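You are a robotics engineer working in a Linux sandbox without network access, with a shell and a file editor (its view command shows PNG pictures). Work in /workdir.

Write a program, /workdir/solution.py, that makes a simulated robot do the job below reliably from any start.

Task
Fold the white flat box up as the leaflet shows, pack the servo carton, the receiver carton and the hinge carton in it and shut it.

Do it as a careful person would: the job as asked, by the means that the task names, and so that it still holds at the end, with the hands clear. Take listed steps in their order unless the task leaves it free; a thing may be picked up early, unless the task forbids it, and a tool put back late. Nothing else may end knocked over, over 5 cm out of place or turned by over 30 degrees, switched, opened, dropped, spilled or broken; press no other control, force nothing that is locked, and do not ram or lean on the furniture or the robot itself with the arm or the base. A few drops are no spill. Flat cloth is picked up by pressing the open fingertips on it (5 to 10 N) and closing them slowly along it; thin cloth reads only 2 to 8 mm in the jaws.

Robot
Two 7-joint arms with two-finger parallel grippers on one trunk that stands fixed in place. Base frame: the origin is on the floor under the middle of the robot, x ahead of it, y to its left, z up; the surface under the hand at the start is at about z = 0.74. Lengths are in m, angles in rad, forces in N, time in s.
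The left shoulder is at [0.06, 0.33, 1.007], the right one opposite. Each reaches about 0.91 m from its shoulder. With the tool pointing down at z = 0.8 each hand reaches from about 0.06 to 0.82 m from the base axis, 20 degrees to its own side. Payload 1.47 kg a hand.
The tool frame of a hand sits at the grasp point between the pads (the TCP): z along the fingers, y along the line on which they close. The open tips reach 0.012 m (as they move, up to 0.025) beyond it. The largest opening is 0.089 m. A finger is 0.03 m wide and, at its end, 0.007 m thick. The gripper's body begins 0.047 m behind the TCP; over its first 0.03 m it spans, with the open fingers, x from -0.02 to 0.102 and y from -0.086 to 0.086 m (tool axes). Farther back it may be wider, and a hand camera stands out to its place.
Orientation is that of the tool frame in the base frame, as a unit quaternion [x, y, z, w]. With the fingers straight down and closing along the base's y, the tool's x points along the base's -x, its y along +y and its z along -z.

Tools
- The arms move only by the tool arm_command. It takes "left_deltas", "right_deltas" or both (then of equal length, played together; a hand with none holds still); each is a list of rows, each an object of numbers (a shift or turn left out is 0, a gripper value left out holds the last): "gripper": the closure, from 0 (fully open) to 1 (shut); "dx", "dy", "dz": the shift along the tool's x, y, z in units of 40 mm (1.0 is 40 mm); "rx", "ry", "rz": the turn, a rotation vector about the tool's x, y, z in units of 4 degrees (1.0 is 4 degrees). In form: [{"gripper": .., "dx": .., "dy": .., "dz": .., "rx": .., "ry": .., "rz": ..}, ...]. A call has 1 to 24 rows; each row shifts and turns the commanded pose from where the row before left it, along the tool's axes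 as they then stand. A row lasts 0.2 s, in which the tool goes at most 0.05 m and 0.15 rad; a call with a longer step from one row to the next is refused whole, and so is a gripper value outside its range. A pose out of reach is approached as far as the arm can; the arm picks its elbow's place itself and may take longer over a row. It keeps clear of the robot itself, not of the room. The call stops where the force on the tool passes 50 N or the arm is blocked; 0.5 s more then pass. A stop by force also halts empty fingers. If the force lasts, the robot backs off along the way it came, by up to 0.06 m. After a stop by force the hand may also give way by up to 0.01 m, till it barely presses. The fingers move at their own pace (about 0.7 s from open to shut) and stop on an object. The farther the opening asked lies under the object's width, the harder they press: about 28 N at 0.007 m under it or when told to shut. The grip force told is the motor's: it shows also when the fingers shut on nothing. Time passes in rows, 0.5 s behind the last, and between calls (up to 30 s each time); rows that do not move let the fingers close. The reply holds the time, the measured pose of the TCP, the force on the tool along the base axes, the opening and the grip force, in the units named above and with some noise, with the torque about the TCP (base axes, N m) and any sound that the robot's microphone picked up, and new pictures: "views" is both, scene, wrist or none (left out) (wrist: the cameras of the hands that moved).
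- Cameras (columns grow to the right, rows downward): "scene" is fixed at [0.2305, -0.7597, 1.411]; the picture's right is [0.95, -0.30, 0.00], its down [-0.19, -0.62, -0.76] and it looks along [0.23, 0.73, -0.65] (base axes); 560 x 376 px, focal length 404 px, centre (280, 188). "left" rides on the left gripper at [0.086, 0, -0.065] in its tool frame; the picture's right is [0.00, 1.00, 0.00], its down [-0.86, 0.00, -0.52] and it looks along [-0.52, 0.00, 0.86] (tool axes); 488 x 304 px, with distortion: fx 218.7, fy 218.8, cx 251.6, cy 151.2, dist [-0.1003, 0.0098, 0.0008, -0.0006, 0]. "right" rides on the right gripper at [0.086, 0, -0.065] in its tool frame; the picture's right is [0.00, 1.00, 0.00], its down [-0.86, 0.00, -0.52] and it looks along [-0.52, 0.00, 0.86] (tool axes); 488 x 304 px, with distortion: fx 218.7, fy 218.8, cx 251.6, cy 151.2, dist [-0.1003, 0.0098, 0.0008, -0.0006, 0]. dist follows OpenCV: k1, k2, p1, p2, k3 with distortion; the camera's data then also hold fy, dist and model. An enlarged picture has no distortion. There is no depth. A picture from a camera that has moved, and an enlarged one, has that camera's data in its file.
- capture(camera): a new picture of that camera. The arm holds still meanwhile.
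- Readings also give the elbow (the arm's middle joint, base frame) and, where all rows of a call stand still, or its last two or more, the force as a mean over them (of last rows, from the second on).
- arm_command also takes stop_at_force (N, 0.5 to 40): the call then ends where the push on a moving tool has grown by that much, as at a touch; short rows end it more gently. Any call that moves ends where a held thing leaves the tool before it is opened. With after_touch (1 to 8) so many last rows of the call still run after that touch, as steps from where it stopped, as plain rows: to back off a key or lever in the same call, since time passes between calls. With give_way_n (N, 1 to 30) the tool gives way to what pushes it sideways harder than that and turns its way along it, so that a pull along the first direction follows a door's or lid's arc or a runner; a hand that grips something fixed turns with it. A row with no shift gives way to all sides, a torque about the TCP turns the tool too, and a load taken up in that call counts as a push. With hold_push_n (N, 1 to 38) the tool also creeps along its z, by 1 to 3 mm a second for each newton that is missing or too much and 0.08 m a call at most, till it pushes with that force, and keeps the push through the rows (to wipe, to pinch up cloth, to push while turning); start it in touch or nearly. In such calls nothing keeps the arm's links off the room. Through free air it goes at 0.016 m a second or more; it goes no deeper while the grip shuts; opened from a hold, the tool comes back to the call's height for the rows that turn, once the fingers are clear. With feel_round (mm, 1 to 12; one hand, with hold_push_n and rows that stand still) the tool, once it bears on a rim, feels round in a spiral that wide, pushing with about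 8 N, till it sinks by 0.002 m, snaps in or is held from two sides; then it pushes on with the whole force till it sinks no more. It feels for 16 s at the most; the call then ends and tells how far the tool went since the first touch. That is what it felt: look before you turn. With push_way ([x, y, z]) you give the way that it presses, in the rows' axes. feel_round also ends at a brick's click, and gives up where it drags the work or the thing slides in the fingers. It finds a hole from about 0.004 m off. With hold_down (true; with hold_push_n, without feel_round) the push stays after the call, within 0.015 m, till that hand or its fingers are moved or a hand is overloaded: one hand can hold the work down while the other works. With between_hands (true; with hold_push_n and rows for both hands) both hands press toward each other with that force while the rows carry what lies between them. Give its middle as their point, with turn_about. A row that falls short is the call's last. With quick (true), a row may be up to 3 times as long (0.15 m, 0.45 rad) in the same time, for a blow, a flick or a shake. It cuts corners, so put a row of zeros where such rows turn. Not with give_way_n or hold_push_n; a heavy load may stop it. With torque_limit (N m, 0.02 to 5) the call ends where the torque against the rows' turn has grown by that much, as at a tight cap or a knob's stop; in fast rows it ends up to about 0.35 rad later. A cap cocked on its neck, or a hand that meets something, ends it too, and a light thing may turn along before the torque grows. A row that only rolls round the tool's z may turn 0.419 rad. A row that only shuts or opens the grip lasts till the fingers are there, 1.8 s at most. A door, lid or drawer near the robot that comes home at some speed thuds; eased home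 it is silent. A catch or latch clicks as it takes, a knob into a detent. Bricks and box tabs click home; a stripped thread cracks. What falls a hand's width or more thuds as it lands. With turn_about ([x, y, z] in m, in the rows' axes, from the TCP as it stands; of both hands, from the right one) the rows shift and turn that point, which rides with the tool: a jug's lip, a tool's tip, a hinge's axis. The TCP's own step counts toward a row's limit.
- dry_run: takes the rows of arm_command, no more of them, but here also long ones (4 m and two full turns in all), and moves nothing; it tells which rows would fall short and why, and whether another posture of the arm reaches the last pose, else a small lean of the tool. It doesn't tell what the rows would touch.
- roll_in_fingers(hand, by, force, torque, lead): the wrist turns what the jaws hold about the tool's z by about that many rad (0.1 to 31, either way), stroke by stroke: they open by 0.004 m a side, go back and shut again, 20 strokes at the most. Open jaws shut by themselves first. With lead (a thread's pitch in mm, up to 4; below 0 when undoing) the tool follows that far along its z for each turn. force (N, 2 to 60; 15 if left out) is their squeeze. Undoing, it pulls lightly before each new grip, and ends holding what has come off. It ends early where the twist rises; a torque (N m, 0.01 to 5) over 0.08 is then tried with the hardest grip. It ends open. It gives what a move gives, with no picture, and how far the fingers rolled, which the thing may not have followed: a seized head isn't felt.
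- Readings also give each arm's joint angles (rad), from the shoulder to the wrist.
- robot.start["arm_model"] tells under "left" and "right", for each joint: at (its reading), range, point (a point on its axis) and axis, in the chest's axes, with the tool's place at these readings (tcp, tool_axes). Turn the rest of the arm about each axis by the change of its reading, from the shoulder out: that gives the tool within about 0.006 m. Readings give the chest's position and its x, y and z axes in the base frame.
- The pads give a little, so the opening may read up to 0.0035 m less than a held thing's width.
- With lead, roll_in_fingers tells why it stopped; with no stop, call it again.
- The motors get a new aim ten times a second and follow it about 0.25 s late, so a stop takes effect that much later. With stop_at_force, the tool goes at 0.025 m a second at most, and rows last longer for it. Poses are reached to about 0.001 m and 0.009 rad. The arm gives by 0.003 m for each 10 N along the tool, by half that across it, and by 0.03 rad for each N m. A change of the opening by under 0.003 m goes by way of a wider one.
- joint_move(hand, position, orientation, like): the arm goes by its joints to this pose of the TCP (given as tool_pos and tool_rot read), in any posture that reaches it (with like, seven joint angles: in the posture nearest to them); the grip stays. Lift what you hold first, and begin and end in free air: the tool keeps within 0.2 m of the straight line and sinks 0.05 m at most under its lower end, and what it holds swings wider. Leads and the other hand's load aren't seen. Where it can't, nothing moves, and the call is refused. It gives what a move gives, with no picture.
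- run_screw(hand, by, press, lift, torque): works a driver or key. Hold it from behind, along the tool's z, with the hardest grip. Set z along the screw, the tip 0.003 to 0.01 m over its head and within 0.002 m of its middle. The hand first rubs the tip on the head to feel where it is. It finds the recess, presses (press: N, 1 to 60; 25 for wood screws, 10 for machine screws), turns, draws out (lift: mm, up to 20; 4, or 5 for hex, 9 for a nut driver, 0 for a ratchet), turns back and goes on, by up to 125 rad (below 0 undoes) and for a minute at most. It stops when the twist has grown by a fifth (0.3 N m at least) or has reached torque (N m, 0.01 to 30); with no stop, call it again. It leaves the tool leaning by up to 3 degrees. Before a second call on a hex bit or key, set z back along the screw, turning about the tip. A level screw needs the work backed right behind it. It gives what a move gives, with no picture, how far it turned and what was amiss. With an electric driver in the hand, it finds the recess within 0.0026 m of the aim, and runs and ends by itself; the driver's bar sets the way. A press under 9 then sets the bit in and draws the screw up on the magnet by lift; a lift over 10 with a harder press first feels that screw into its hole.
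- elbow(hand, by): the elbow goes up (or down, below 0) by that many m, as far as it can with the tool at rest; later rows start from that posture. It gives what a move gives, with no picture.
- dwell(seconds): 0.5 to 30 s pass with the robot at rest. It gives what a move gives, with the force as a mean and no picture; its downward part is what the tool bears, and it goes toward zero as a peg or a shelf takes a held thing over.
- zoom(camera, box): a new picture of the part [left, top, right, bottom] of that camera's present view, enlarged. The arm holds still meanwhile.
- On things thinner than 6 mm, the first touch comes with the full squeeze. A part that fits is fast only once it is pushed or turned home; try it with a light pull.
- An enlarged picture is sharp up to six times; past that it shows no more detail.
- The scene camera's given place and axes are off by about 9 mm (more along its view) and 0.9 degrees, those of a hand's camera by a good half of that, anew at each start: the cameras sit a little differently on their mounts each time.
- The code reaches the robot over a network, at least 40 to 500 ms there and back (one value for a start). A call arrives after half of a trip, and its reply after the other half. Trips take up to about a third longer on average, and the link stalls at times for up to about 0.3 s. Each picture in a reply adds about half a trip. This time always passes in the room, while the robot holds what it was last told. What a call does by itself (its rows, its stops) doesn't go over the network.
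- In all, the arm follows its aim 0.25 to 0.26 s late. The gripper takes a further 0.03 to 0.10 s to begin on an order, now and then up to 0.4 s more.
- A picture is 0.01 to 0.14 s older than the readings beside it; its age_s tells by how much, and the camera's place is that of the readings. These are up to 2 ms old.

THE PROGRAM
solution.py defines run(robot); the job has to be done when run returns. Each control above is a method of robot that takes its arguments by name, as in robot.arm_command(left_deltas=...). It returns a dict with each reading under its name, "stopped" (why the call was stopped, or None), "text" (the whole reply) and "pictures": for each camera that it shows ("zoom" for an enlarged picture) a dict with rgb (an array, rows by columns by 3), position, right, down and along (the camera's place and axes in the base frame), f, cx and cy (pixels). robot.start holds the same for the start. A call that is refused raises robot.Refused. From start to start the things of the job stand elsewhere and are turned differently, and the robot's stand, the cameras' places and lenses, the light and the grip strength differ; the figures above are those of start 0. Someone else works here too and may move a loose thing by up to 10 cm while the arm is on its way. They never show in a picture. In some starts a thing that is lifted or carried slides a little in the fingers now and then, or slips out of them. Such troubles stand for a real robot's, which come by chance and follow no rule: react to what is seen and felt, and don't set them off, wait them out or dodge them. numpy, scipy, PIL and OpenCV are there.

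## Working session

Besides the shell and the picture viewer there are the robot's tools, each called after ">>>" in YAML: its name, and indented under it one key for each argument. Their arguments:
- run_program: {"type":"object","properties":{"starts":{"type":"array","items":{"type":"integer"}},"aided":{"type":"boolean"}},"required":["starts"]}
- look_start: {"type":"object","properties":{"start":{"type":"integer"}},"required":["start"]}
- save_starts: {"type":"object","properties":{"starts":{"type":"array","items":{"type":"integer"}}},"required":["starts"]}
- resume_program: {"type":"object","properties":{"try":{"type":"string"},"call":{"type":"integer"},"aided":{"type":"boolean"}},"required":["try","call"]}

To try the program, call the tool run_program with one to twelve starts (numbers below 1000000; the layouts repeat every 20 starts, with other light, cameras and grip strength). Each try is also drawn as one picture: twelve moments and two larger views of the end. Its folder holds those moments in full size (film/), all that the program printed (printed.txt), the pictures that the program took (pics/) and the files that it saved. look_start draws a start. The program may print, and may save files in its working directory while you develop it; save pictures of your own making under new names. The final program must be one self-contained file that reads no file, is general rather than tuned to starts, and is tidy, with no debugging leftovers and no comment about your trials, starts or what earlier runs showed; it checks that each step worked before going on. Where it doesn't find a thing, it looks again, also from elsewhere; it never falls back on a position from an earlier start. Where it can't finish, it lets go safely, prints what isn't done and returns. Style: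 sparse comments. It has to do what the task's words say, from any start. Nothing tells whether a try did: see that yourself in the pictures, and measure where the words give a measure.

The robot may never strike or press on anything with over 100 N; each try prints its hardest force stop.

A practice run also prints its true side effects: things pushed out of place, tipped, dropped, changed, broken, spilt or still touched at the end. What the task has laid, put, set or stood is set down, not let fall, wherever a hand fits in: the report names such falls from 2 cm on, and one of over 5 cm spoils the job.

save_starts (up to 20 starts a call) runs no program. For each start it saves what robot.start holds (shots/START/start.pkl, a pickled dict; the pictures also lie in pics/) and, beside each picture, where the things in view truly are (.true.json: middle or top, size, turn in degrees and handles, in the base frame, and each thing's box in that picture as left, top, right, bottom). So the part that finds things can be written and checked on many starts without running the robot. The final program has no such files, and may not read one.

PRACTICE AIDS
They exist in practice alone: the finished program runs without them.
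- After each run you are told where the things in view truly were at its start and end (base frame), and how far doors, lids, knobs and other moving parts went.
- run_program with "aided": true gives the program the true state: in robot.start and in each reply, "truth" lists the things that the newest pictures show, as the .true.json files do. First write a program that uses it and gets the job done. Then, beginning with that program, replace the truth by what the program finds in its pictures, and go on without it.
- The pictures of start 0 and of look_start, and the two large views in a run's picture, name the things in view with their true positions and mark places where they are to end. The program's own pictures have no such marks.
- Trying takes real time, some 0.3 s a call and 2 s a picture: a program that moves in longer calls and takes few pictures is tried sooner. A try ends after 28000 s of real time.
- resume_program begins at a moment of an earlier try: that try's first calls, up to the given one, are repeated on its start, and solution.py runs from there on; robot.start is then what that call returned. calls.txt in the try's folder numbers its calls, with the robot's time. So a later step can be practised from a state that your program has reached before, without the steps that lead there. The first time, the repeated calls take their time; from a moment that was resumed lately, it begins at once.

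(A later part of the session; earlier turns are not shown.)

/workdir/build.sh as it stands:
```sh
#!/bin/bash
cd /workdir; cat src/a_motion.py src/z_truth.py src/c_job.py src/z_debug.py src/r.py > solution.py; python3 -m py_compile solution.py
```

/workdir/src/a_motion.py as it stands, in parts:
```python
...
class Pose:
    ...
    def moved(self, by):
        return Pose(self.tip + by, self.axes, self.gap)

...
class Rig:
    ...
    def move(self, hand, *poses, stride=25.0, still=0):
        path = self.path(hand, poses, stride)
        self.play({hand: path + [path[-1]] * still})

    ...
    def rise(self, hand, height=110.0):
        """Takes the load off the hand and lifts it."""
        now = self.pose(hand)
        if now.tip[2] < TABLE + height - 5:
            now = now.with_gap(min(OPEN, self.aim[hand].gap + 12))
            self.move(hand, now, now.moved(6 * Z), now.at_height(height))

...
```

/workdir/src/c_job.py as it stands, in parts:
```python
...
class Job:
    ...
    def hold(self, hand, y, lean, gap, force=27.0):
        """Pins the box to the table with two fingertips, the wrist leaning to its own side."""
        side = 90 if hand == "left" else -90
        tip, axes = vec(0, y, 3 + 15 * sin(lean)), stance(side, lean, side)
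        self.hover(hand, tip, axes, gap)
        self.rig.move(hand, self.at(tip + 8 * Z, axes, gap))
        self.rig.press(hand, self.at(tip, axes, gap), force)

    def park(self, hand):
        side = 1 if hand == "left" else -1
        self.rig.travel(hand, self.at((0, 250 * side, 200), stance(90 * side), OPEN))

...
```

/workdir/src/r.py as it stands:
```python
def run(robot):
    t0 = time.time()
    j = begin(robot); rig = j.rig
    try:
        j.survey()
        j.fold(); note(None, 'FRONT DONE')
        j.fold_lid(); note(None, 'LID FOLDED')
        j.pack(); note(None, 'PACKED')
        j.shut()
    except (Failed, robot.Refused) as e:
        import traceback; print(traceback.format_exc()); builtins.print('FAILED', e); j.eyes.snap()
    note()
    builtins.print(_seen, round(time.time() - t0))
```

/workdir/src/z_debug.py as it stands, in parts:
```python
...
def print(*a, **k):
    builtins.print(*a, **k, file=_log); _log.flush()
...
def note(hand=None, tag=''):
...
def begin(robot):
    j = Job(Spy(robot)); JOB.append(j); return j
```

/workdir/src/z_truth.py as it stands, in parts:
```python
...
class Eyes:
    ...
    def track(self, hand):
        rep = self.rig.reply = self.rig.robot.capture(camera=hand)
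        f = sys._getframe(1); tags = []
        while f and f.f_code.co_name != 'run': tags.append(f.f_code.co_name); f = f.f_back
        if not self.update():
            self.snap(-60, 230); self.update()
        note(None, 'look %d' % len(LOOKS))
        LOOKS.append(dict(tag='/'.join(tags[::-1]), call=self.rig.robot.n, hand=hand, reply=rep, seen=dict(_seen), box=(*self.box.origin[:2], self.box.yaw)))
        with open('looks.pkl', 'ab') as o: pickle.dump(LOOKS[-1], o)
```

>>> run_program:
  starts: [4,0,9]
  aided: true

```text
start 4: the program crashed; ended at 4 s after 5 calls; force stops 0; side effects: none; picture: runs/036_start4/film.png
truly, at the start (base frame, m): white flat box middle [0.414, -0.258, 0.741], turned -174.0 degrees; servo carton middle [0.335, 0.062, 0.75], turned 119.0 degrees; white flat box inside top [0.414, -0.26, 0.743], turned -174.0 degrees; receiver carton middle [0.434, 0.014, 0.749], turned 90.0 degrees; hinge carton middle [0.27, -0.056, 0.749], turned 179.0 degrees; white flat box back wall middle [0.426, -0.366, 0.741], turned to -0.0 degrees (shut 90.0, open 0.0); white flat box left back ear middle [0.548, -0.352, 0.741], turned to 0.0 degrees (shut 90.0, open 0.0); white flat box left side middle [0.536, -0.245, 0.741], turned to 0.0 degrees (shut 90.0, open 0.0); white flat box lid middle [0.437, -0.468, 0.741], turned to 0.0 degrees (shut 90.0, open 0.0); white flat box right back ear middle [0.303, -0.378, 0.741], turned to 0.0 degrees (shut 90.0, open 0.0); white flat box right side middle [0.291, -0.271, 0.741], turned to 0.0 degrees (shut 90.0, open 0.0); wing rib middle [0.488, 0.104, 0.761], turned -90.0 degrees; wing rib middle [0.483, 0.132, 0.761], turned -90.0 degrees; aileron servo middle [0.327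, 0.155, 0.756], turned -82.0 degrees; white flat box left lid wing middle [0.549, -0.459, 0.741], turned to 0.0 degrees (shut 90.0, open 0.0); white flat box front wall middle [0.402, -0.15, 0.741], turned to -0.0 degrees (shut 90.0, open 0.0)
truly, at the end (base frame, m): white flat box middle [0.414, -0.258, 0.741], turned -174.0 degrees; servo carton middle [0.335, 0.062, 0.75], turned 119.0 degrees; white flat box inside top [0.414, -0.26, 0.743], turned -174.0 degrees; receiver carton middle [0.434, 0.014, 0.749], turned 90.0 degrees; hinge carton middle [0.27, -0.056, 0.749], turned 179.0 degrees; aileron servo middle [0.327, 0.155, 0.756], turned -82.0 degrees; servo mount middle [0.291, 0.265, 0.755], turned -90.0 degrees; white flat box right side middle [0.291, -0.271, 0.741], turned to 0.0 degrees (shut 90.0, open 0.0); root brace middle [0.347, 0.265, 0.752], turned -90.0 degrees; white flat box right front ear middle [0.28, -0.164, 0.741], turned to -0.0 degrees (shut 90.0, open 0.0); small rest middle [0.317, 0.265, 0.747], turned -90.0 degrees; white flat box front wall middle [0.402, -0.15, 0.741], turned to -0.0 degrees (shut 90.0, open 0.0); wing rib middle [0.485, 0.188, 0.761], turned -90.0 degrees; wing rib middle [0.483, 0.132, 0.761], turned -90.0 degrees; wing rib middle [0.491, 0.16, 0.761], turned -90.0 degrees; white flat box wall top middle [0.399, -0.121, 0.741], turned to -0.0 degrees (shut 90.0, open 0.0)
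truly, parts that move: white flat box back wall turns from 90 (shut) to 0 (open) degrees: -0 at the start, -0 to -0 on the way, -0 at the end; white flat box left back ear turns from 90 (shut) to 0 (open) degrees: 0 at the start, 0 to 0 on the way, 0 at the end; white flat box left side turns from 90 (shut) to 0 (open) degrees: 0 at the start, 0 to 0 on the way, 0 at the end; white flat box lid turns from 90 (shut) to 0 (open) degrees: 0 at the start, 0 to 0 on the way, 0 at the end; white flat box right back ear turns from 90 (shut) to 0 (open) degrees: 0 at the start, 0 to 0 on the way, 0 at the end; white flat box right side turns from 90 (shut) to 0 (open) degrees: 0 at the start, 0 to 0 on the way, 0 at the end; white flat box left lid wing turns from 90 (shut) to 0 (open) degrees: 0 at the start, 0 to 0 on the way, 0 at the end; white flat box front wall turns from 90 (shut) to 0 (open) degrees: -0 at the start, -0 to -0 on the way, -0 at the end
Traceback (most recent call last):
  File "solution.py", line 689, in run
    j.survey()
    ~~~~~~~~^^
  File "solution.py", line 315, in survey
    self.park("left")
    ~~~~~~~~~^^^^^^^^
  File "solution.py", line 307, in park
    self.rig.travel(hand, self.at((0, 250 * side, 200), stance(90 * side), OPEN))
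    ~~~~~~~~~~~~~~~^^^^^^^^^^^^^^^^^^^^^^^^^^^^^^^^^^^^^^^^^^^^^^^^^^^^^^^^^^^^^^
  File "solution.py", line 194, in travel
    self.rise(hand, height)
    ~~~~~~~~~^^^^^^^^^^^^^^
  File "solution.py", line 187, in rise
    now = self.pose(hand)
  File "solution.py", line 102, in pose
    axes = Rotation.from_quat(self.reply[hand + "_tool_rot"]).as_matrix()
                              ~~~~~~~~~~^^^^^^^^^^^^^^^^^^^^
KeyError: 'left_tool_rot'

start 0: the program crashed; ended at 4 s after 5 calls; force stops 0; side effects: none; picture: runs/036_start0/film.png
truly, at the start (base frame, m): white flat box middle [0.497, -0.105, 0.741], turned 152.0 degrees; servo carton middle [0.453, 0.152, 0.75], turned 19.0 degrees; white flat box inside top [0.497, -0.106, 0.743], turned 152.0 degrees; receiver carton middle [0.371, 0.115, 0.749], turned 157.0 degrees; hinge carton middle [0.682, 0.14, 0.749], turned -145.0 degrees; white flat box back wall middle [0.447, -0.2, 0.741], turned to -0.0 degrees (shut 90.0, open 0.0); white flat box right back ear middle [0.338, -0.142, 0.741], turned to 0.0 degrees (shut 90.0, open 0.0); white flat box right side middle [0.389, -0.047, 0.741], turned to 0.0 degrees (shut 90.0, open 0.0); white flat box lid middle [0.398, -0.291, 0.741], turned to 0.0 degrees (shut 90.0, open 0.0); white flat box left back ear middle [0.556, -0.257, 0.741], turned to 0.0 degrees (shut 90.0, open 0.0); white flat box right lid wing middle [0.297, -0.241, 0.741], turned to 0.0 degrees (shut 90.0, open 0.0); aileron servo middle [0.427, 0.255, 0.756], turned -82.0 degrees; white flat box left side middle [0.606, -0.162, 0.741], turned to 0.0 degrees (shut 90.0, open 0.0); white flat box front wall middle [0.548, -0.009, 0.741], turned to -0.0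 degrees (shut 90.0, open 0.0); white flat box left lid wing middle [0.496, -0.347, 0.741], turned to 0.0 degrees (shut 90.0, open 0.0); white flat box right front ear middle [0.439, 0.048, 0.741], turned to -0.0 degrees (shut 90.0, open 0.0)
truly, at the end (base frame, m): white flat box middle [0.497, -0.105, 0.741], turned 152.0 degrees; servo carton middle [0.453, 0.152, 0.75], turned 19.0 degrees; white flat box inside top [0.497, -0.106, 0.743], turned 152.0 degrees; receiver carton middle [0.371, 0.115, 0.749], turned 157.0 degrees; hinge carton middle [0.682, 0.14, 0.749], turned -145.0 degrees; white flat box right lid wing middle [0.297, -0.241, 0.741], turned to 0.0 degrees (shut 90.0, open 0.0); white flat box right back ear middle [0.338, -0.142, 0.741], turned to 0.0 degrees (shut 90.0, open 0.0); white flat box lid middle [0.398, -0.291, 0.741], turned to 0.0 degrees (shut 90.0, open 0.0); aileron servo middle [0.427, 0.255, 0.756], turned -82.0 degrees; white flat box back wall middle [0.447, -0.2, 0.741], turned to -0.0 degrees (shut 90.0, open 0.0); white flat box lid flap middle [0.352, -0.378, 0.741], turned to 0.0 degrees (shut 90.0, open 0.0); white flat box right front ear middle [0.439, 0.048, 0.741], turned to -0.0 degrees (shut 90.0, open 0.0); servo mount middle [0.391, 0.365, 0.755], turned -90.0 degrees; white flat box right side middle [0.389, -0.047, 0.741], turned to 0.0 degrees (shut 90.0, open 0.0); white flat box left lid wing middle [0.496, -0.347, 0.741], turned to 0.0 degrees (shut 90.0, open 0.0); small rest middle [0.417, 0.365, 0.747], turned -90.0 degrees
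truly, parts that move: white flat box back wall turns from 90 (shut) to 0 (open) degrees: -0 at the start, -0 to -0 on the way, -0 at the end; white flat box right back ear turns from 90 (shut) to 0 (open) degrees: 0 at the start, 0 to 0 on the way, 0 at the end; white flat box right side turns from 90 (shut) to 0 (open) degrees: 0 at the start, 0 to 0 on the way, 0 at the end; white flat box lid turns from 90 (shut) to 0 (open) degrees: 0 at the start, 0 to 0 on the way, 0 at the end; white flat box left back ear turns from 90 (shut) to 0 (open) degrees: 0 at the start, 0 to 0 on the way, 0 at the end; white flat box right lid wing turns from 90 (shut) to 0 (open) degrees: 0 at the start, 0 to 0 on the way, 0 at the end; white flat box left side turns from 90 (shut) to 0 (open) degrees: 0 at the start, 0 to 0 on the way, 0 at the end; white flat box front wall turns from 90 (shut) to 0 (open) degrees: -0 at the start, -0 to -0 on the way, -0 at the end
Traceback (most recent call last):
  File "solution.py", line 689, in run
    j.survey()
    ~~~~~~~~^^
  File "solution.py", line 315, in survey
    self.park("left")
    ~~~~~~~~~^^^^^^^^
  File "solution.py", line 307, in park
    self.rig.travel(hand, self.at((0, 250 * side, 200), stance(90 * side), OPEN))
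    ~~~~~~~~~~~~~~~^^^^^^^^^^^^^^^^^^^^^^^^^^^^^^^^^^^^^^^^^^^^^^^^^^^^^^^^^^^^^^
  File "solution.py", line 194, in travel
    self.rise(hand, height)
    ~~~~~~~~~^^^^^^^^^^^^^^
  File "solution.py", line 187, in rise
    now = self.pose(hand)
  File "solution.py", line 102, in pose
    axes = Rotation.from_quat(self.reply[hand + "_tool_rot"]).as_matrix()
                              ~~~~~~~~~~^^^^^^^^^^^^^^^^^^^^
KeyError: 'left_tool_rot'

start 9: the program crashed; ended at 4 s after 5 calls; force stops 0; side effects: none; picture: runs/036_start9/film.png
truly, at the start (base frame, m): white flat box middle [0.432, -0.158, 0.741], turned -150.0 degrees; servo carton middle [0.335, 0.08, 0.75], turned -158.0 degrees; white flat box inside top [0.433, -0.159, 0.743], turned -150.0 degrees; receiver carton middle [0.399, 0.168, 0.749], turned -7.0 degrees; hinge carton middle [0.51, 0.077, 0.749], turned -159.0 degrees; aileron servo middle [0.377, 0.255, 0.756], turned -82.0 degrees; wing rib middle [0.538, 0.204, 0.761], turned -90.0 degrees; white flat box lid middle [0.537, -0.341, 0.741], turned to 0.0 degrees (shut 90.0, open 0.0); wing rib middle [0.533, 0.232, 0.761], turned -90.0 degrees; wing rib middle [0.541, 0.26, 0.761], turned -90.0 degrees; white flat box back wall middle [0.486, -0.252, 0.741], turned to -0.0 degrees (shut 90.0, open 0.0); white flat box left lid wing middle [0.636, -0.288, 0.741], turned to 0.0 degrees (shut 90.0, open 0.0); white flat box lid flap middle [0.586, -0.426, 0.741], turned to 0.0 degrees (shut 90.0, open 0.0); wing rib middle [0.535, 0.288, 0.761], turned -90.0 degrees; white flat box right lid wing middle [0.441, -0.4, 0.741], turned to 0.0 degrees (shut 90.0, open 0.0); wing rib middle [0.54, 0.316, 0.761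], turned -90.0 degrees
truly, at the end (base frame, m): white flat box middle [0.432, -0.158, 0.741], turned -150.0 degrees; servo carton middle [0.335, 0.08, 0.75], turned -158.0 degrees; white flat box inside top [0.433, -0.159, 0.743], turned -150.0 degrees; receiver carton middle [0.399, 0.168, 0.749], turned -7.0 degrees; hinge carton middle [0.51, 0.077, 0.749], turned -159.0 degrees; white flat box right side middle [0.325, -0.219, 0.741], turned to 0.0 degrees (shut 90.0, open 0.0); aileron servo middle [0.377, 0.255, 0.756], turned -82.0 degrees; white flat box right back ear middle [0.379, -0.312, 0.741], turned to 0.0 degrees (shut 90.0, open 0.0); white flat box right front ear middle [0.272, -0.126, 0.741], turned to -0.0 degrees (shut 90.0, open 0.0); white flat box back wall middle [0.486, -0.252, 0.741], turned to -0.0 degrees (shut 90.0, open 0.0); servo mount middle [0.341, 0.365, 0.755], turned -90.0 degrees; white flat box front wall middle [0.378, -0.064, 0.741], turned to -0.0 degrees (shut 90.0, open 0.0); white flat box inner wall middle [0.348, -0.013, 0.741], turned to -0.0 degrees (shut 90.0, open 0.0); wing rib middle [0.538, 0.204, 0.761], turned -90.0 degrees; root brace middle [0.397, 0.365, 0.752], turned -90.0 degrees; wing rib middle [0.533, 0.232, 0.761], turned -90.0 degrees
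truly, parts that move: white flat box lid turns from 90 (shut) to 0 (open) degrees: 0 at the start, 0 to 0 on the way, 0 at the end; white flat box back wall turns from 90 (shut) to 0 (open) degrees: -0 at the start, -0 to -0 on the way, -0 at the end; white flat box left lid wing turns from 90 (shut) to 0 (open) degrees: 0 at the start, 0 to 0 on the way, 0 at the end; white flat box lid flap turns from 90 (shut) to 0 (open) degrees: 0 at the start, 0 to 0 on the way, 0 at the end; white flat box right lid wing turns from 90 (shut) to 0 (open) degrees: 0 at the start, 0 to 0 on the way, 0 at the end; white flat box left back ear turns from 90 (shut) to 0 (open) degrees: 0 at the start, 0 to 0 on the way, 0 at the end; white flat box right back ear turns from 90 (shut) to 0 (open) degrees: 0 at the start, 0 to 0 on the way, 0 at the end; white flat box inner wall turns from 90 (shut) to 0 (open) degrees: -0 at the start, -0 to -0 on the way, -0 at the end
Traceback (most recent call last):
  File "solution.py", line 689, in run
    j.survey()
    ~~~~~~~~^^
  File "solution.py", line 315, in survey
    self.park("left")
    ~~~~~~~~~^^^^^^^^
  File "solution.py", line 307, in park
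    self.rig.travel(hand, self.at((0, 250 * side, 200), stance(90 * side), OPEN))
    ~~~~~~~~~~~~~~~^^^^^^^^^^^^^^^^^^^^^^^^^^^^^^^^^^^^^^^^^^^^^^^^^^^^^^^^^^^^^^
  File "solution.py", line 194, in travel
    self.rise(hand, height)
    ~~~~~~~~~^^^^^^^^^^^^^^
  File "solution.py", line 187, in rise
    now = self.pose(hand)
  File "solution.py", line 102, in pose
    axes = Rotation.from_quat(self.reply[hand + "_tool_rot"]).as_matrix()
                              ~~~~~~~~~~^^^^^^^^^^^^^^^^^^^^
KeyError: 'left_tool_rot'
```

```bash
cd /workdir && sed -i 's/rep = self.rig.reply = self.rig.robot.capture(camera=hand)/rep = self.rig.robot.capture(camera=hand)/; s/hand=hand, reply=rep,/hand=hand, reply=rep, state={k: v for k, v in self.rig.reply.items() if k not in ("pictures", "truth")},/' src/z_truth.py && ./build.sh
```

```text
(no output)
```

>>> run_program:
  starts: [4,0,9]
  aided: true

```text
start 4: the program ran to its end; ended at 677 s after 374 calls; force stops 0; side effects: none; picture: runs/037_start4/film.png
truly, at the start (base frame, m): white flat box middle [0.414, -0.258, 0.741], turned -174.0 degrees; servo carton middle [0.335, 0.062, 0.75], turned 119.0 degrees; white flat box inside top [0.414, -0.26, 0.743], turned -174.0 degrees; receiver carton middle [0.434, 0.014, 0.749], turned 90.0 degrees; hinge carton middle [0.27, -0.056, 0.749], turned 179.0 degrees; white flat box back wall middle [0.426, -0.366, 0.741], turned to -0.0 degrees (shut 90.0, open 0.0); white flat box left back ear middle [0.548, -0.352, 0.741], turned to 0.0 degrees (shut 90.0, open 0.0); white flat box left side middle [0.536, -0.245, 0.741], turned to 0.0 degrees (shut 90.0, open 0.0); white flat box lid middle [0.437, -0.468, 0.741], turned to 0.0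 degrees (shut 90.0, open 0.0); white flat box right back ear middle [0.303, -0.378, 0.741], turned to 0.0 degrees (shut 90.0, open 0.0); white flat box right side middle [0.291, -0.271, 0.741], turned to 0.0 degrees (shut 90.0, open 0.0); wing rib middle [0.488, 0.104, 0.761], turned -90.0 degrees; wing rib middle [0.483, 0.132, 0.761], turned -90.0 degrees; aileron servo middle [0.327, 0.155, 0.756], turned -82.0 degrees; white flat box left lid wing middle [0.549, -0.459, 0.741], turned to 0.0 degrees (shut 90.0, open 0.0); white flat box front wall middle [0.402, -0.15, 0.741], turned to -0.0 degrees (shut 90.0, open 0.0)
truly, at the end (base frame, m): white flat box middle [0.411, -0.214, 0.741], turned 180.0 degrees; white flat box wall top middle [0.411, -0.091, 0.78], turned to 38.1 degrees (shut 90.0, open 0.0); wing rib middle [0.488, 0.104, 0.761], turned -90.0 degrees; white flat box inner wall middle [0.411, -0.114, 0.795], turned to 74.4 degrees (shut 90.0, open 0.0); wing rib middle [0.483, 0.132, 0.761], turned -90.0 degrees; wing rib middle [0.491, 0.16, 0.761], turned -90.0 degrees; white flat box front wall middle [0.411, -0.112, 0.759], turned to 41.2 degrees (shut 90.0, open 0.0); aileron servo middle [0.327, 0.155, 0.756], turned -82.0 degrees; white flat box back wall middle [0.411, -0.296, 0.768], turned to 87.7 degrees (shut 90.0, open 0.0); white flat box lid flap middle [0.411, -0.141, 0.771], turned to 79.9 degrees (shut 90.0, open 0.0); white flat box right front ear middle [0.344, -0.133, 0.768], turned to 86.0 degrees (shut 90.0, open 0.0); white flat box left front ear middle [0.479, -0.133, 0.768], turned to 86.0 degrees (shut 90.0, open 0.0); white flat box lid middle [0.411, -0.221, 0.794], turned to 92.8 degrees (shut 90.0, open 0.0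); rib holder middle [0.482, 0.23, 0.747], turned -90.0 degrees; root brace middle [0.347, 0.265, 0.752], turned -90.0 degrees; white flat box left lid wing middle [0.501, -0.218, 0.773], turned to 95.5 degrees (shut 90.0, open 0.0)
truly, parts that move: white flat box back wall turns from 90 (shut) to 0 (open) degrees: -0 at the start, -0.1 to 90.5 on the way, 87.7 at the end; white flat box left back ear turns from 90 (shut) to 0 (open) degrees: 0 at the start, -69.8 to 153.3 on the way, 89.5 at the end; white flat box left side turns from 90 (shut) to 0 (open) degrees: 0 at the start, 0 to 158.4 on the way, 89.6 at the end; white flat box lid turns from 90 (shut) to 0 (open) degrees: 0 at the start, -0.5 to 92.8 on the way, 92.8 at the end; white flat box right back ear turns from 90 (shut) to 0 (open) degrees: 0 at the start, -59.6 to 151.3 on the way, 89.5 at the end; white flat box right side turns from 90 (shut) to 0 (open) degrees: 0 at the start, 0 to 155.2 on the way, 89.5 at the end; white flat box left lid wing turns from 90 (shut) to 0 (open) degrees: 0 at the start, 0 to 165.3 on the way, 95.5 at the end; white flat box front wall turns from 90 (shut) to 0 (open) degrees: -0 at the start, -0.1 to 90.6 on the way, 41.2 at the end
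{'bw': '88', 'lbe': '90', 'llw': '96', 'ls': '90', 'l': '93', 'rbe': '90', 'rs': '90', 'box': '411,-214,0', 'tilt': '0', 'fw': '41', 'rfe': '86', 'wt': '38', 'iw': '74', 'lfe': '86', 'rlw': '94', 'lf': '80'} 516

start 0: the program ran to its end; ended at 95 s after 60 calls; force stops 0; side effects: none; picture: runs/037_start0/film.png
truly, at the start (base frame, m): white flat box middle [0.497, -0.105, 0.741], turned 152.0 degrees; servo carton middle [0.453, 0.152, 0.75], turned 19.0 degrees; white flat box inside top [0.497, -0.106, 0.743], turned 152.0 degrees; receiver carton middle [0.371, 0.115, 0.749], turned 157.0 degrees; hinge carton middle [0.682, 0.14, 0.749], turned -145.0 degrees; white flat box back wall middle [0.447, -0.2, 0.741], turned to -0.0 degrees (shut 90.0, open 0.0); white flat box right back ear middle [0.338, -0.142, 0.741], turned to 0.0 degrees (shut 90.0, open 0.0); white flat box right side middle [0.389, -0.047, 0.741], turned to 0.0 degrees (shut 90.0, open 0.0); white flat box lid middle [0.398, -0.291, 0.741], turned to 0.0 degrees (shut 90.0, open 0.0); white flat box left back ear middle [0.556, -0.257, 0.741], turned to 0.0 degrees (shut 90.0, open 0.0); white flat box right lid wing middle [0.297, -0.241, 0.741], turned to 0.0 degrees (shut 90.0, open 0.0); aileron servo middle [0.427, 0.255, 0.756], turned -82.0 degrees; white flat box left side middle [0.606, -0.162, 0.741], turned to 0.0 degrees (shut 90.0, open 0.0); white flat box front wall middle [0.548, -0.009, 0.741], turned to -0.0 degrees (shut 90.0, open 0.0); white flat box left lid wing middle [0.496, -0.347, 0.741], turned to 0.0 degrees (shut 90.0, open 0.0); white flat box right front ear middle [0.439, 0.048, 0.741], turned to -0.0 degrees (shut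 90.0, open 0.0)
truly, at the end (base frame, m): white flat box middle [0.489, -0.132, 0.741], turned 157.0 degrees; servo carton middle [0.453, 0.152, 0.75], turned 19.0 degrees; white flat box inside top [0.489, -0.133, 0.743], turned 157.0 degrees; receiver carton middle [0.371, 0.115, 0.749], turned 157.0 degrees; hinge carton middle [0.682, 0.14, 0.749], turned -145.0 degrees; white flat box back wall middle [0.447, -0.231, 0.742], turned to 0.0 degrees (shut 90.0, open 0.0); white flat box right side middle [0.376, -0.084, 0.742], turned to 0.2 degrees (shut 90.0, open 0.0); white flat box left side middle [0.603, -0.179, 0.742], turned to 0.1 degrees (shut 90.0, open 0.0); white flat box right back ear middle [0.334, -0.183, 0.742], turned to 0.2 degrees (shut 90.0, open 0.0); white flat box left back ear middle [0.561, -0.278, 0.742], turned to 0.1 degrees (shut 90.0, open 0.0); white flat box front wall middle [0.531, -0.032, 0.741], turned to -0.0 degrees (shut 90.0, open 0.0); white flat box lid middle [0.407, -0.326, 0.742], turned to -0.0 degrees (shut 90.0, open 0.0); white flat box wall top middle [0.543, -0.004, 0.741], turned to 0.0 degrees (shut 90.0, open 0.0); wing rib middle [0.588, 0.204, 0.761], turned -90.0 degrees; white flat box right front ear middle [0.417, 0.015, 0.742], turned to -0.0 degrees (shut 90.0, open 0.0); white flat box left front ear middle [0.644, -0.08, 0.742], turned to 0.0 degrees (shut 90.0, open 0.0)
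truly, parts that move: white flat box back wall turns from 90 (shut) to 0 (open) degrees: -0 at the start, -0 to -0 on the way, 0 at the end; white flat box right back ear turns from 90 (shut) to 0 (open) degrees: 0 at the start, 0 to 0.2 on the way, 0.2 at the end; white flat box right side turns from 90 (shut) to 0 (open) degrees: 0 at the start, 0 to 0.2 on the way, 0.2 at the end; white flat box lid turns from 90 (shut) to 0 (open) degrees: 0 at the start, 0 to 0 on the way, -0 at the end; white flat box left back ear turns from 90 (shut) to 0 (open) degrees: 0 at the start, 0 to 0.1 on the way, 0.1 at the end; white flat box right lid wing turns from 90 (shut) to 0 (open) degrees: 0 at the start, 0 to 0 on the way, 0 at the end; white flat box left side turns from 90 (shut) to 0 (open) degrees: 0 at the start, 0 to 0.1 on the way, 0.1 at the end; white flat box front wall turns from 90 (shut) to 0 (open) degrees: -0 at the start, -0 to -0 on the way, -0 at the end
FAILED the box would not slide into place
{'bw': '0', 'fw': '0', 'lbe': '0', 'llw': '0', 'ls': '0', 'l': '0', 'rbe': '0', 'rfe': '0', 'rlw': '0', 'rs': '0', 'box': '489,-132,-23', 'tilt': '0', 'lf': '0', 'iw': '0', 'lfe': '0', 'wt': '0'} 62

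start 9: the program ran to its end; ended at 83 s after 57 calls; force stops 0; side effects: none; picture: runs/037_start9/film.png
truly, at the start (base frame, m): white flat box middle [0.432, -0.158, 0.741], turned -150.0 degrees; servo carton middle [0.335, 0.08, 0.75], turned -158.0 degrees; white flat box inside top [0.433, -0.159, 0.743], turned -150.0 degrees; receiver carton middle [0.399, 0.168, 0.749], turned -7.0 degrees; hinge carton middle [0.51, 0.077, 0.749], turned -159.0 degrees; aileron servo middle [0.377, 0.255, 0.756], turned -82.0 degrees; wing rib middle [0.538, 0.204, 0.761], turned -90.0 degrees; white flat box lid middle [0.537, -0.341, 0.741], turned to 0.0 degrees (shut 90.0, open 0.0); wing rib middle [0.533, 0.232, 0.761], turned -90.0 degrees; wing rib middle [0.541, 0.26, 0.761], turned -90.0 degrees; white flat box back wall middle [0.486, -0.252, 0.741], turned to -0.0 degrees (shut 90.0, open 0.0); white flat box left lid wing middle [0.636, -0.288, 0.741], turned to 0.0 degrees (shut 90.0, open 0.0); white flat box lid flap middle [0.586, -0.426, 0.741], turned to 0.0 degrees (shut 90.0, open 0.0); wing rib middle [0.535, 0.288, 0.761], turned -90.0 degrees; white flat box right lid wing middle [0.441, -0.4, 0.741], turned to 0.0 degrees (shut 90.0, open 0.0); wing rib middle [0.54, 0.316, 0.761], turned -90.0 degrees
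truly, at the end (base frame, m): white flat box middle [0.417, -0.181, 0.741], turned -157.0 degrees; servo carton middle [0.335, 0.08, 0.75], turned -158.0 degrees; white flat box inside top [0.417, -0.183, 0.743], turned -157.0 degrees; receiver carton middle [0.399, 0.168, 0.749], turned -7.0 degrees; hinge carton middle [0.51, 0.077, 0.749], turned -159.0 degrees; white flat box back wall middle [0.459, -0.281, 0.742], turned to 0.0 degrees (shut 90.0, open 0.0); white flat box right side middle [0.303, -0.23, 0.742], turned to 0.2 degrees (shut 90.0, open 0.0); white flat box front wall middle [0.374, -0.082, 0.742], turned to 0.0 degrees (shut 90.0, open 0.0); white flat box left side middle [0.53, -0.133, 0.742], turned to 0.1 degrees (shut 90.0, open 0.0); white flat box right back ear middle [0.346, -0.329, 0.742], turned to 0.2 degrees (shut 90.0, open 0.0); white flat box wall top middle [0.362, -0.054, 0.742], turned to 0.0 degrees (shut 90.0, open 0.0); white flat box left back ear middle [0.572, -0.232, 0.742], turned to 0.1 degrees (shut 90.0, open 0.0); white flat box right front ear middle [0.261, -0.131, 0.742], turned to 0.0 degrees (shut 90.0, open 0.0); white flat box left front ear middle [0.487, -0.034, 0.742], turned to -0.0 degrees (shut 90.0, open 0.0); white flat box inner wall middle [0.351, -0.027, 0.742], turned to 0.0 degrees (shut 90.0, open 0.0); white flat box lid middle [0.5, -0.376, 0.742], turned to -0.0 degrees (shut 90.0, open 0.0)
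truly, parts that move: white flat box lid turns from 90 (shut) to 0 (open) degrees: 0 at the start, 0 to 0 on the way, -0 at the end; white flat box back wall turns from 90 (shut) to 0 (open) degrees: -0 at the start, -0 to -0 on the way, 0 at the end; white flat box left lid wing turns from 90 (shut) to 0 (open) degrees: 0 at the start, 0 to 0 on the way, 0 at the end; white flat box lid flap turns from 90 (shut) to 0 (open) degrees: 0 at the start, 0 to 0 on the way, 0 at the end; white flat box right lid wing turns from 90 (shut) to 0 (open) degrees: 0 at the start, 0 to 0 on the way, 0 at the end; white flat box left back ear turns from 90 (shut) to 0 (open) degrees: 0 at the start, 0 to 0.1 on the way, 0.1 at the end; white flat box right back ear turns from 90 (shut) to 0 (open) degrees: 0 at the start, 0 to 0.2 on the way, 0.2 at the end; white flat box inner wall turns from 90 (shut) to 0 (open) degrees: -0 at the start, -0 to -0 on the way, 0 at the end
FAILED the box would not slide into place
{'bw': '0', 'iw': '0', 'lbe': '0', 'llw': '0', 'l': '0', 'lf': '0', 'rbe': '0', 'rlw': '0', 'box': '417,-181,23', 'tilt': '0', 'fw': '0', 'rfe': '0', 'rs': '0', 'lfe': '0', 'ls': '0', 'wt': '0'} 56
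```

```bash
cd /workdir; ls runs | tail -3
```

```text
037_start0
037_start4
037_start9
```

```bash
cd /workdir && sed -n 18,45p runs/037_start0/log.txt; echo; grep -n "drag\|press" runs/037_start4/log.txt | head -50; echo; awk '/crease_inner|roll_front/{f=1} f{print} /FRONT DONE/{exit}' runs/037_start4/log.txt | head -60
```

```text
[19] survey:11 look 7 
[20] park:2 jump l 
[22] hover:2 jump r 
[23] hover:3 look 8 
[25] hold:6  r (0.5,-23.6,3.0) g71 F(-1.0,-0.2,8.0) 
[26] hold:6  r (0.0,-23.6,2.9) g72 F(-0.2,-1.0,12.1) 
[28] drag:10  r (4.8,-64.1,2.0) g72 F(-0.1,3.4,8.4) box=488,-128,-23
[30] drag:13 look 9 
[32] hover:2 jump r 
[33] hover:3 look 10 
[35] hold:6  r (-0.7,-24.1,2.7) g71 F(-0.8,-1.5,9.7) box=489,-128,-23
[37] drag:10  r (-0.7,-38.8,2.5) g71 F(0.4,1.6,7.4) box=488,-131,-23
[39] drag:13 look 11 box=489,-131,-23
[41] hover:2 jump r 
[42] hover:3 look 12 
[44] hold:6  r (1.0,-23.9,2.9) g71 F(0.3,-0.8,7.1) 
[45] hold:6  r (1.1,-23.8,2.7) g72 F(-0.7,-0.8,12.1) 
[47] drag:10  r (-0.8,-36.9,2.1) g72 F(1.7,2.0,9.7) 
[49] drag:13 look 13 
[51] hover:2 jump r 
[52] hover:3 look 14 
[54] hold:6  r (0.1,-24.3,2.8) g71 F(-0.4,0.3,8.6) 
[55] hold:6  r (0.2,-24.3,2.7) g71 F(-1.3,-0.6,10.8) 
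[57] drag:10  r (-2.6,-37.0,2.2) g71 F(1.1,1.6,10.0) 
[59] drag:13 look 15 box=489,-132,-23
Traceback (most recent call last):
  File "solution.py", line 690, in run
    j.fold(); note(None, 'FRONT DONE')

24:[29] drag:10  r (-20.7,-63.0,2.4) g71 F(1.5,1.8,9.5) box=405,-295,4
25:[31] drag:13 look 9 
115:[186] drag:10  r (2.1,59.1,0.7) g72 F(-0.1,-3.1,7.9) fw=50 iw=74 box=410,-232,1
116:[188] drag:13 look 31 box=410,-231,1
120:[195] drag:10  r (-1.7,-9.1,2.5) g71 F(0.8,-3.2,8.3) box=408,-218,1
121:[197] drag:13 look 33 
205:[340] press_front:5  l (-0.5,83.9,57.1) g0 F(-0.3,1.6,9.0) fw=38 iw=83 ls=91 rs=91 wt=43
206:[341] press_front:5  l (-0.3,87.1,55.1) g0 F(-1.9,4.4,19.1) fw=35 iw=82 wt=45 tilt=2

[149] roll_front:8  l (-0.2,107.5,77.1) g3 F(-1.5,2.8,-2.1) fw=61 iw=39 wt=1 box=406,-299,4
[150] roll_front:9  l (0.4,130.6,56.4) g89 F(-0.1,0.0,-0.1) fw=28 iw=59
[151] roll_front:10 look 27 
[152] roll_front:12  l (19.9,58.0,84.4) g89 F(1.0,2.4,-1.5) fw=84 lfe=89 rfe=89
[153] roll_front:14  l (19.4,71.7,67.4) g44 F(-0.1,1.7,0.8) fw=85 wt=2 box=407,-299,4
[154] roll_front:15  l (20.3,62.9,51.5) g44 F(-0.1,1.1,1.9) fw=88 iw=100 wt=7
[155] roll_front:17  l (19.7,63.4,40.3) g42 F(0.3,0.6,1.6) iw=112 wt=9
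[156] roll_front:17  l (19.8,65.6,32.8) g36 F(0.4,-2.2,2.1) fw=90 iw=122 lfe=90 rfe=90 wt=10
[157] roll_front:17  l (19.9,68.3,31.2) g29 F(0.0,-1.9,7.5) iw=125 rs=85 wt=14
[158] roll_front:18  l (19.7,70.4,28.4) g24 F(-3.0,2.7,13.9) iw=127 rs=86 wt=21
[159] roll_front:19  l (19.9,73.2,25.9) g19 F(-0.6,-2.5,9.8) iw=125 ls=87 rs=87 wt=35
[160] roll_front:20  l (19.9,77.9,22.3) g10 F(-0.5,-0.3,7.8) fw=91 iw=124 wt=53
[161] roll_front:23  l (19.4,76.9,20.0) g20 F(-0.1,-2.2,2.5) fw=90 iw=121 ls=88 rs=88 wt=46
[162] roll_front:24  l (22.7,76.0,30.7) g20 F(-1.6,-2.9,0.7) iw=122 wt=43
[163] roll_front:25  l (23.1,77.5,29.3) g12 F(-3.1,-0.8,2.4) iw=123 wt=51
[164] roll_front:26  l (24.5,78.4,21.2) g10 F(-1.6,1.0,12.7) iw=120 wt=58
[165] roll_front:26  l (24.1,78.2,19.4) g10 F(2.2,-2.6,23.4) iw=119 wt=59 box=407,-298,4
[166] roll_front:26  l (23.6,78.4,17.8) g10 F(1.9,-2.2,34.9) iw=109 wt=70
[167] roll_front:26  l (23.4,78.3,17.4) g10 F(-0.1,0.6,40.2) 
[168] roll_front:27  l (23.1,78.6,17.7) g10 F(-1.0,-0.1,1.7) iw=110 wt=69
[169] roll_front:28  l (24.3,76.8,23.4) g40 F(-0.3,-1.7,1.6) fw=88 iw=103 wt=54
[172] hover:2 jump l fw=52 iw=75 lfe=88 rfe=87 wt=38 box=406,-298,4
[173] hover:3 look 28 
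[176] park:2 jump r box=407,-298,4
[177] hover:2 jump l 
[178] hover:3 look 29 
[179] park:2 jump l 
[181] hover:2 jump r 
[182] hover:3 look 30 
[184] hold:6  r (-0.4,-23.2,2.8) g71 F(-1.3,-0.1,10.0) 
[186] drag:10  r (2.1,59.1,0.7) g72 F(-0.1,-3.1,7.9) fw=50 iw=74 box=410,-232,1
[188] drag:13 look 31 box=410,-231,1
[190] hover:2 jump r 
[191] hover:3 look 32 
[193] hold:6  r (1.1,-24.6,2.9) g71 F(-1.1,-1.9,10.1) 
[195] drag:10  r (-1.7,-9.1,2.5) g71 F(0.8,-3.2,8.3) box=408,-218,1
[197] drag:13 look 33 
[197] run:5 FRONT DONE 
```

```bash
cd /workdir && cp src/r.py my/r_whole.py && cat > src/r.py <<'E'
def run(robot):
    j = begin(robot); rig = j.rig
    j.park('left')
    for lean, gap, force, way in ((0, 70, 30, -Y), (25, 70, 25, -Y), (25, 70, 25, Y), (25, 70, 8, -X), (0, 0, 25, X), (0, 70, 5, Y)):
        print('--', lean, gap, force, way)
        j.hold('right', -24, lean, gap, force)
        for k in range(3):
            rig.move('right', rig.aim['right'].moved(10 * way), stride=2); note('right')
    j.hold('left', 120, 22, 50, 35)
    for lean, gap, force, way in ((0, 70, 12, -Y), (25, 70, 12, -Y)):
        print('-- pinned', lean, gap, force, way)
        j.hold('right', -160, lean, gap, force)
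        for k in range(3):
            rig.move('right', rig.aim['right'].moved(10 * way), stride=2); note('right')
    rig.rise('right'); rig.rise('left')
E
./build.sh
```

```text
(no output)
```

>>> run_program:
  starts: [0]
  aided: true

```text
start 0: the program crashed; ended at 24 s after 11 calls; force stops 1, the hardest at 50 N; side effects: parcel is still touched; picture: runs/038_start0/film.png
truly, at the start (base frame, m): white flat box middle [0.497, -0.105, 0.741], turned 152.0 degrees; servo carton middle [0.453, 0.152, 0.75], turned 19.0 degrees; white flat box inside top [0.497, -0.106, 0.743], turned 152.0 degrees; receiver carton middle [0.371, 0.115, 0.749], turned 157.0 degrees; hinge carton middle [0.682, 0.14, 0.749], turned -145.0 degrees; white flat box back wall middle [0.447, -0.2, 0.741], turned to -0.0 degrees (shut 90.0, open 0.0); white flat box right back ear middle [0.338, -0.142, 0.741], turned to 0.0 degrees (shut 90.0, open 0.0); white flat box right side middle [0.389, -0.047, 0.741], turned to 0.0 degrees (shut 90.0, open 0.0); white flat box lid middle [0.398, -0.291, 0.741], turned to 0.0 degrees (shut 90.0, open 0.0); white flat box left back ear middle [0.556, -0.257, 0.741], turned to 0.0 degrees (shut 90.0, open 0.0); white flat box right lid wing middle [0.297, -0.241, 0.741], turned to 0.0 degrees (shut 90.0, open 0.0); aileron servo middle [0.427, 0.255, 0.756], turned -82.0 degrees; white flat box left side middle [0.606, -0.162, 0.741], turned to 0.0 degrees (shut 90.0, open 0.0); white flat box front wall middle [0.548, -0.009, 0.741], turned to -0.0 degrees (shut 90.0, open 0.0); white flat box left lid wing middle [0.496, -0.347, 0.741], turned to 0.0 degrees (shut 90.0, open 0.0); white flat box right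 front ear middle [0.439, 0.048, 0.741], turned to -0.0 degrees (shut 90.0, open 0.0)
truly, at the end (base frame, m): white flat box middle [0.496, -0.112, 0.741], turned 152.0 degrees; servo carton middle [0.453, 0.152, 0.75], turned 19.0 degrees; white flat box inside top [0.496, -0.113, 0.743], turned 152.0 degrees; receiver carton middle [0.371, 0.115, 0.749], turned 157.0 degrees; hinge carton middle [0.682, 0.14, 0.749], turned -145.0 degrees; white flat box back wall middle [0.445, -0.207, 0.742], turned to 0.0 degrees (shut 90.0, open 0.0); white flat box right side middle [0.388, -0.054, 0.742], turned to 0.1 degrees (shut 90.0, open 0.0); white flat box left side middle [0.605, -0.17, 0.742], turned to 0.2 degrees (shut 90.0, open 0.0); white flat box front wall middle [0.547, -0.016, 0.742], turned to 0.5 degrees (shut 90.0, open 0.0); white flat box right back ear middle [0.337, -0.148, 0.742], turned to 0.2 degrees (shut 90.0, open 0.0); white flat box left back ear middle [0.554, -0.264, 0.742], turned to 0.2 degrees (shut 90.0, open 0.0); white flat box wall top middle [0.561, 0.01, 0.742], turned to -0.0 degrees (shut 90.0, open 0.0); white flat box right front ear middle [0.439, 0.041, 0.742], turned to 0.0 degrees (shut 90.0, open 0.0); white flat box left front ear middle [0.656, -0.075, 0.742], turned to 0.0 degrees (shut 90.0, open 0.0); white flat box lid middle [0.397, -0.298, 0.742], turned to -0.0 degrees (shut 90.0, open 0.0); white flat box inner wall middle [0.575, 0.036, 0.742], turned to -0.0 degrees (shut 90.0, open 0.0)
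truly, parts that move: white flat box back wall turns from 90 (shut) to 0 (open) degrees: -0 at the start, -0 to 0.1 on the way, 0 at the end; white flat box right back ear turns from 90 (shut) to 0 (open) degrees: 0 at the start, 0 to 0.2 on the way, 0.2 at the end; white flat box right side turns from 90 (shut) to 0 (open) degrees: 0 at the start, 0 to 0.1 on the way, 0.1 at the end; white flat box lid turns from 90 (shut) to 0 (open) degrees: 0 at the start, -0.1 to 0 on the way, -0 at the end; white flat box left back ear turns from 90 (shut) to 0 (open) degrees: 0 at the start, 0 to 0.2 on the way, 0.2 at the end; white flat box right lid wing turns from 90 (shut) to 0 (open) degrees: 0 at the start, 0 to 0 on the way, 0 at the end; white flat box left side turns from 90 (shut) to 0 (open) degrees: 0 at the start, 0 to 0.2 on the way, 0.2 at the end; white flat box front wall turns from 90 (shut) to 0 (open) degrees: -0 at the start, -0 to 0.7 on the way, 0.5 at the end
Traceback (most recent call last):
  File "solution.py", line 692, in run
    rig.move('right', rig.aim['right'].moved(10 * way), stride=2); note('right')
    ~~~~~~~~^^^^^^^^^^^^^^^^^^^^^^^^^^^^^^^^^^^^^^^^^^^^^^^^^^^^^
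  File "solution.py", line 159, in move
    self.play({hand: path + [path[-1]] * still})
    ~~~~~~~~~^^^^^^^^^^^^^^^^^^^^^^^^^^^^^^^^^^^
  File "solution.py", line 135, in play
    raise Failed(f"an arm was stopped: {stopped}")
<run_path>.Failed: an arm was stopped: stopped in row 3 (right hand): the force on the tool passed its limit at 50 N (the readings are from after the stop); the commanded pose is now the measured one
```

```bash
cd /workdir && grep -v "jump\|look" runs/038*/log.txt
```

```text
-- 0 70 30 [-0. -1. -0.]
[7] hold:6  r (-0.1,-22.3,2.9) g71 F(-1.3,-0.2,8.6) 
[8] hold:6  r (-1.2,-22.5,2.7) g73 F(-0.9,-0.6,23.8) 
[9] hold:6  r (-1.5,-22.5,2.5) g74 F(-1.2,-0.8,27.9) 
[10] run:7  r (1.2,-26.9,2.5) g74 F(-4.5,8.2,25.1) fw=1 box=497,-108,-28
   NOTE 11 ['stopped in row 3 (right hand): the force on the tool passed its limit at 50 N (the readings are from after the stop); the commanded pose is now the measured one']
```

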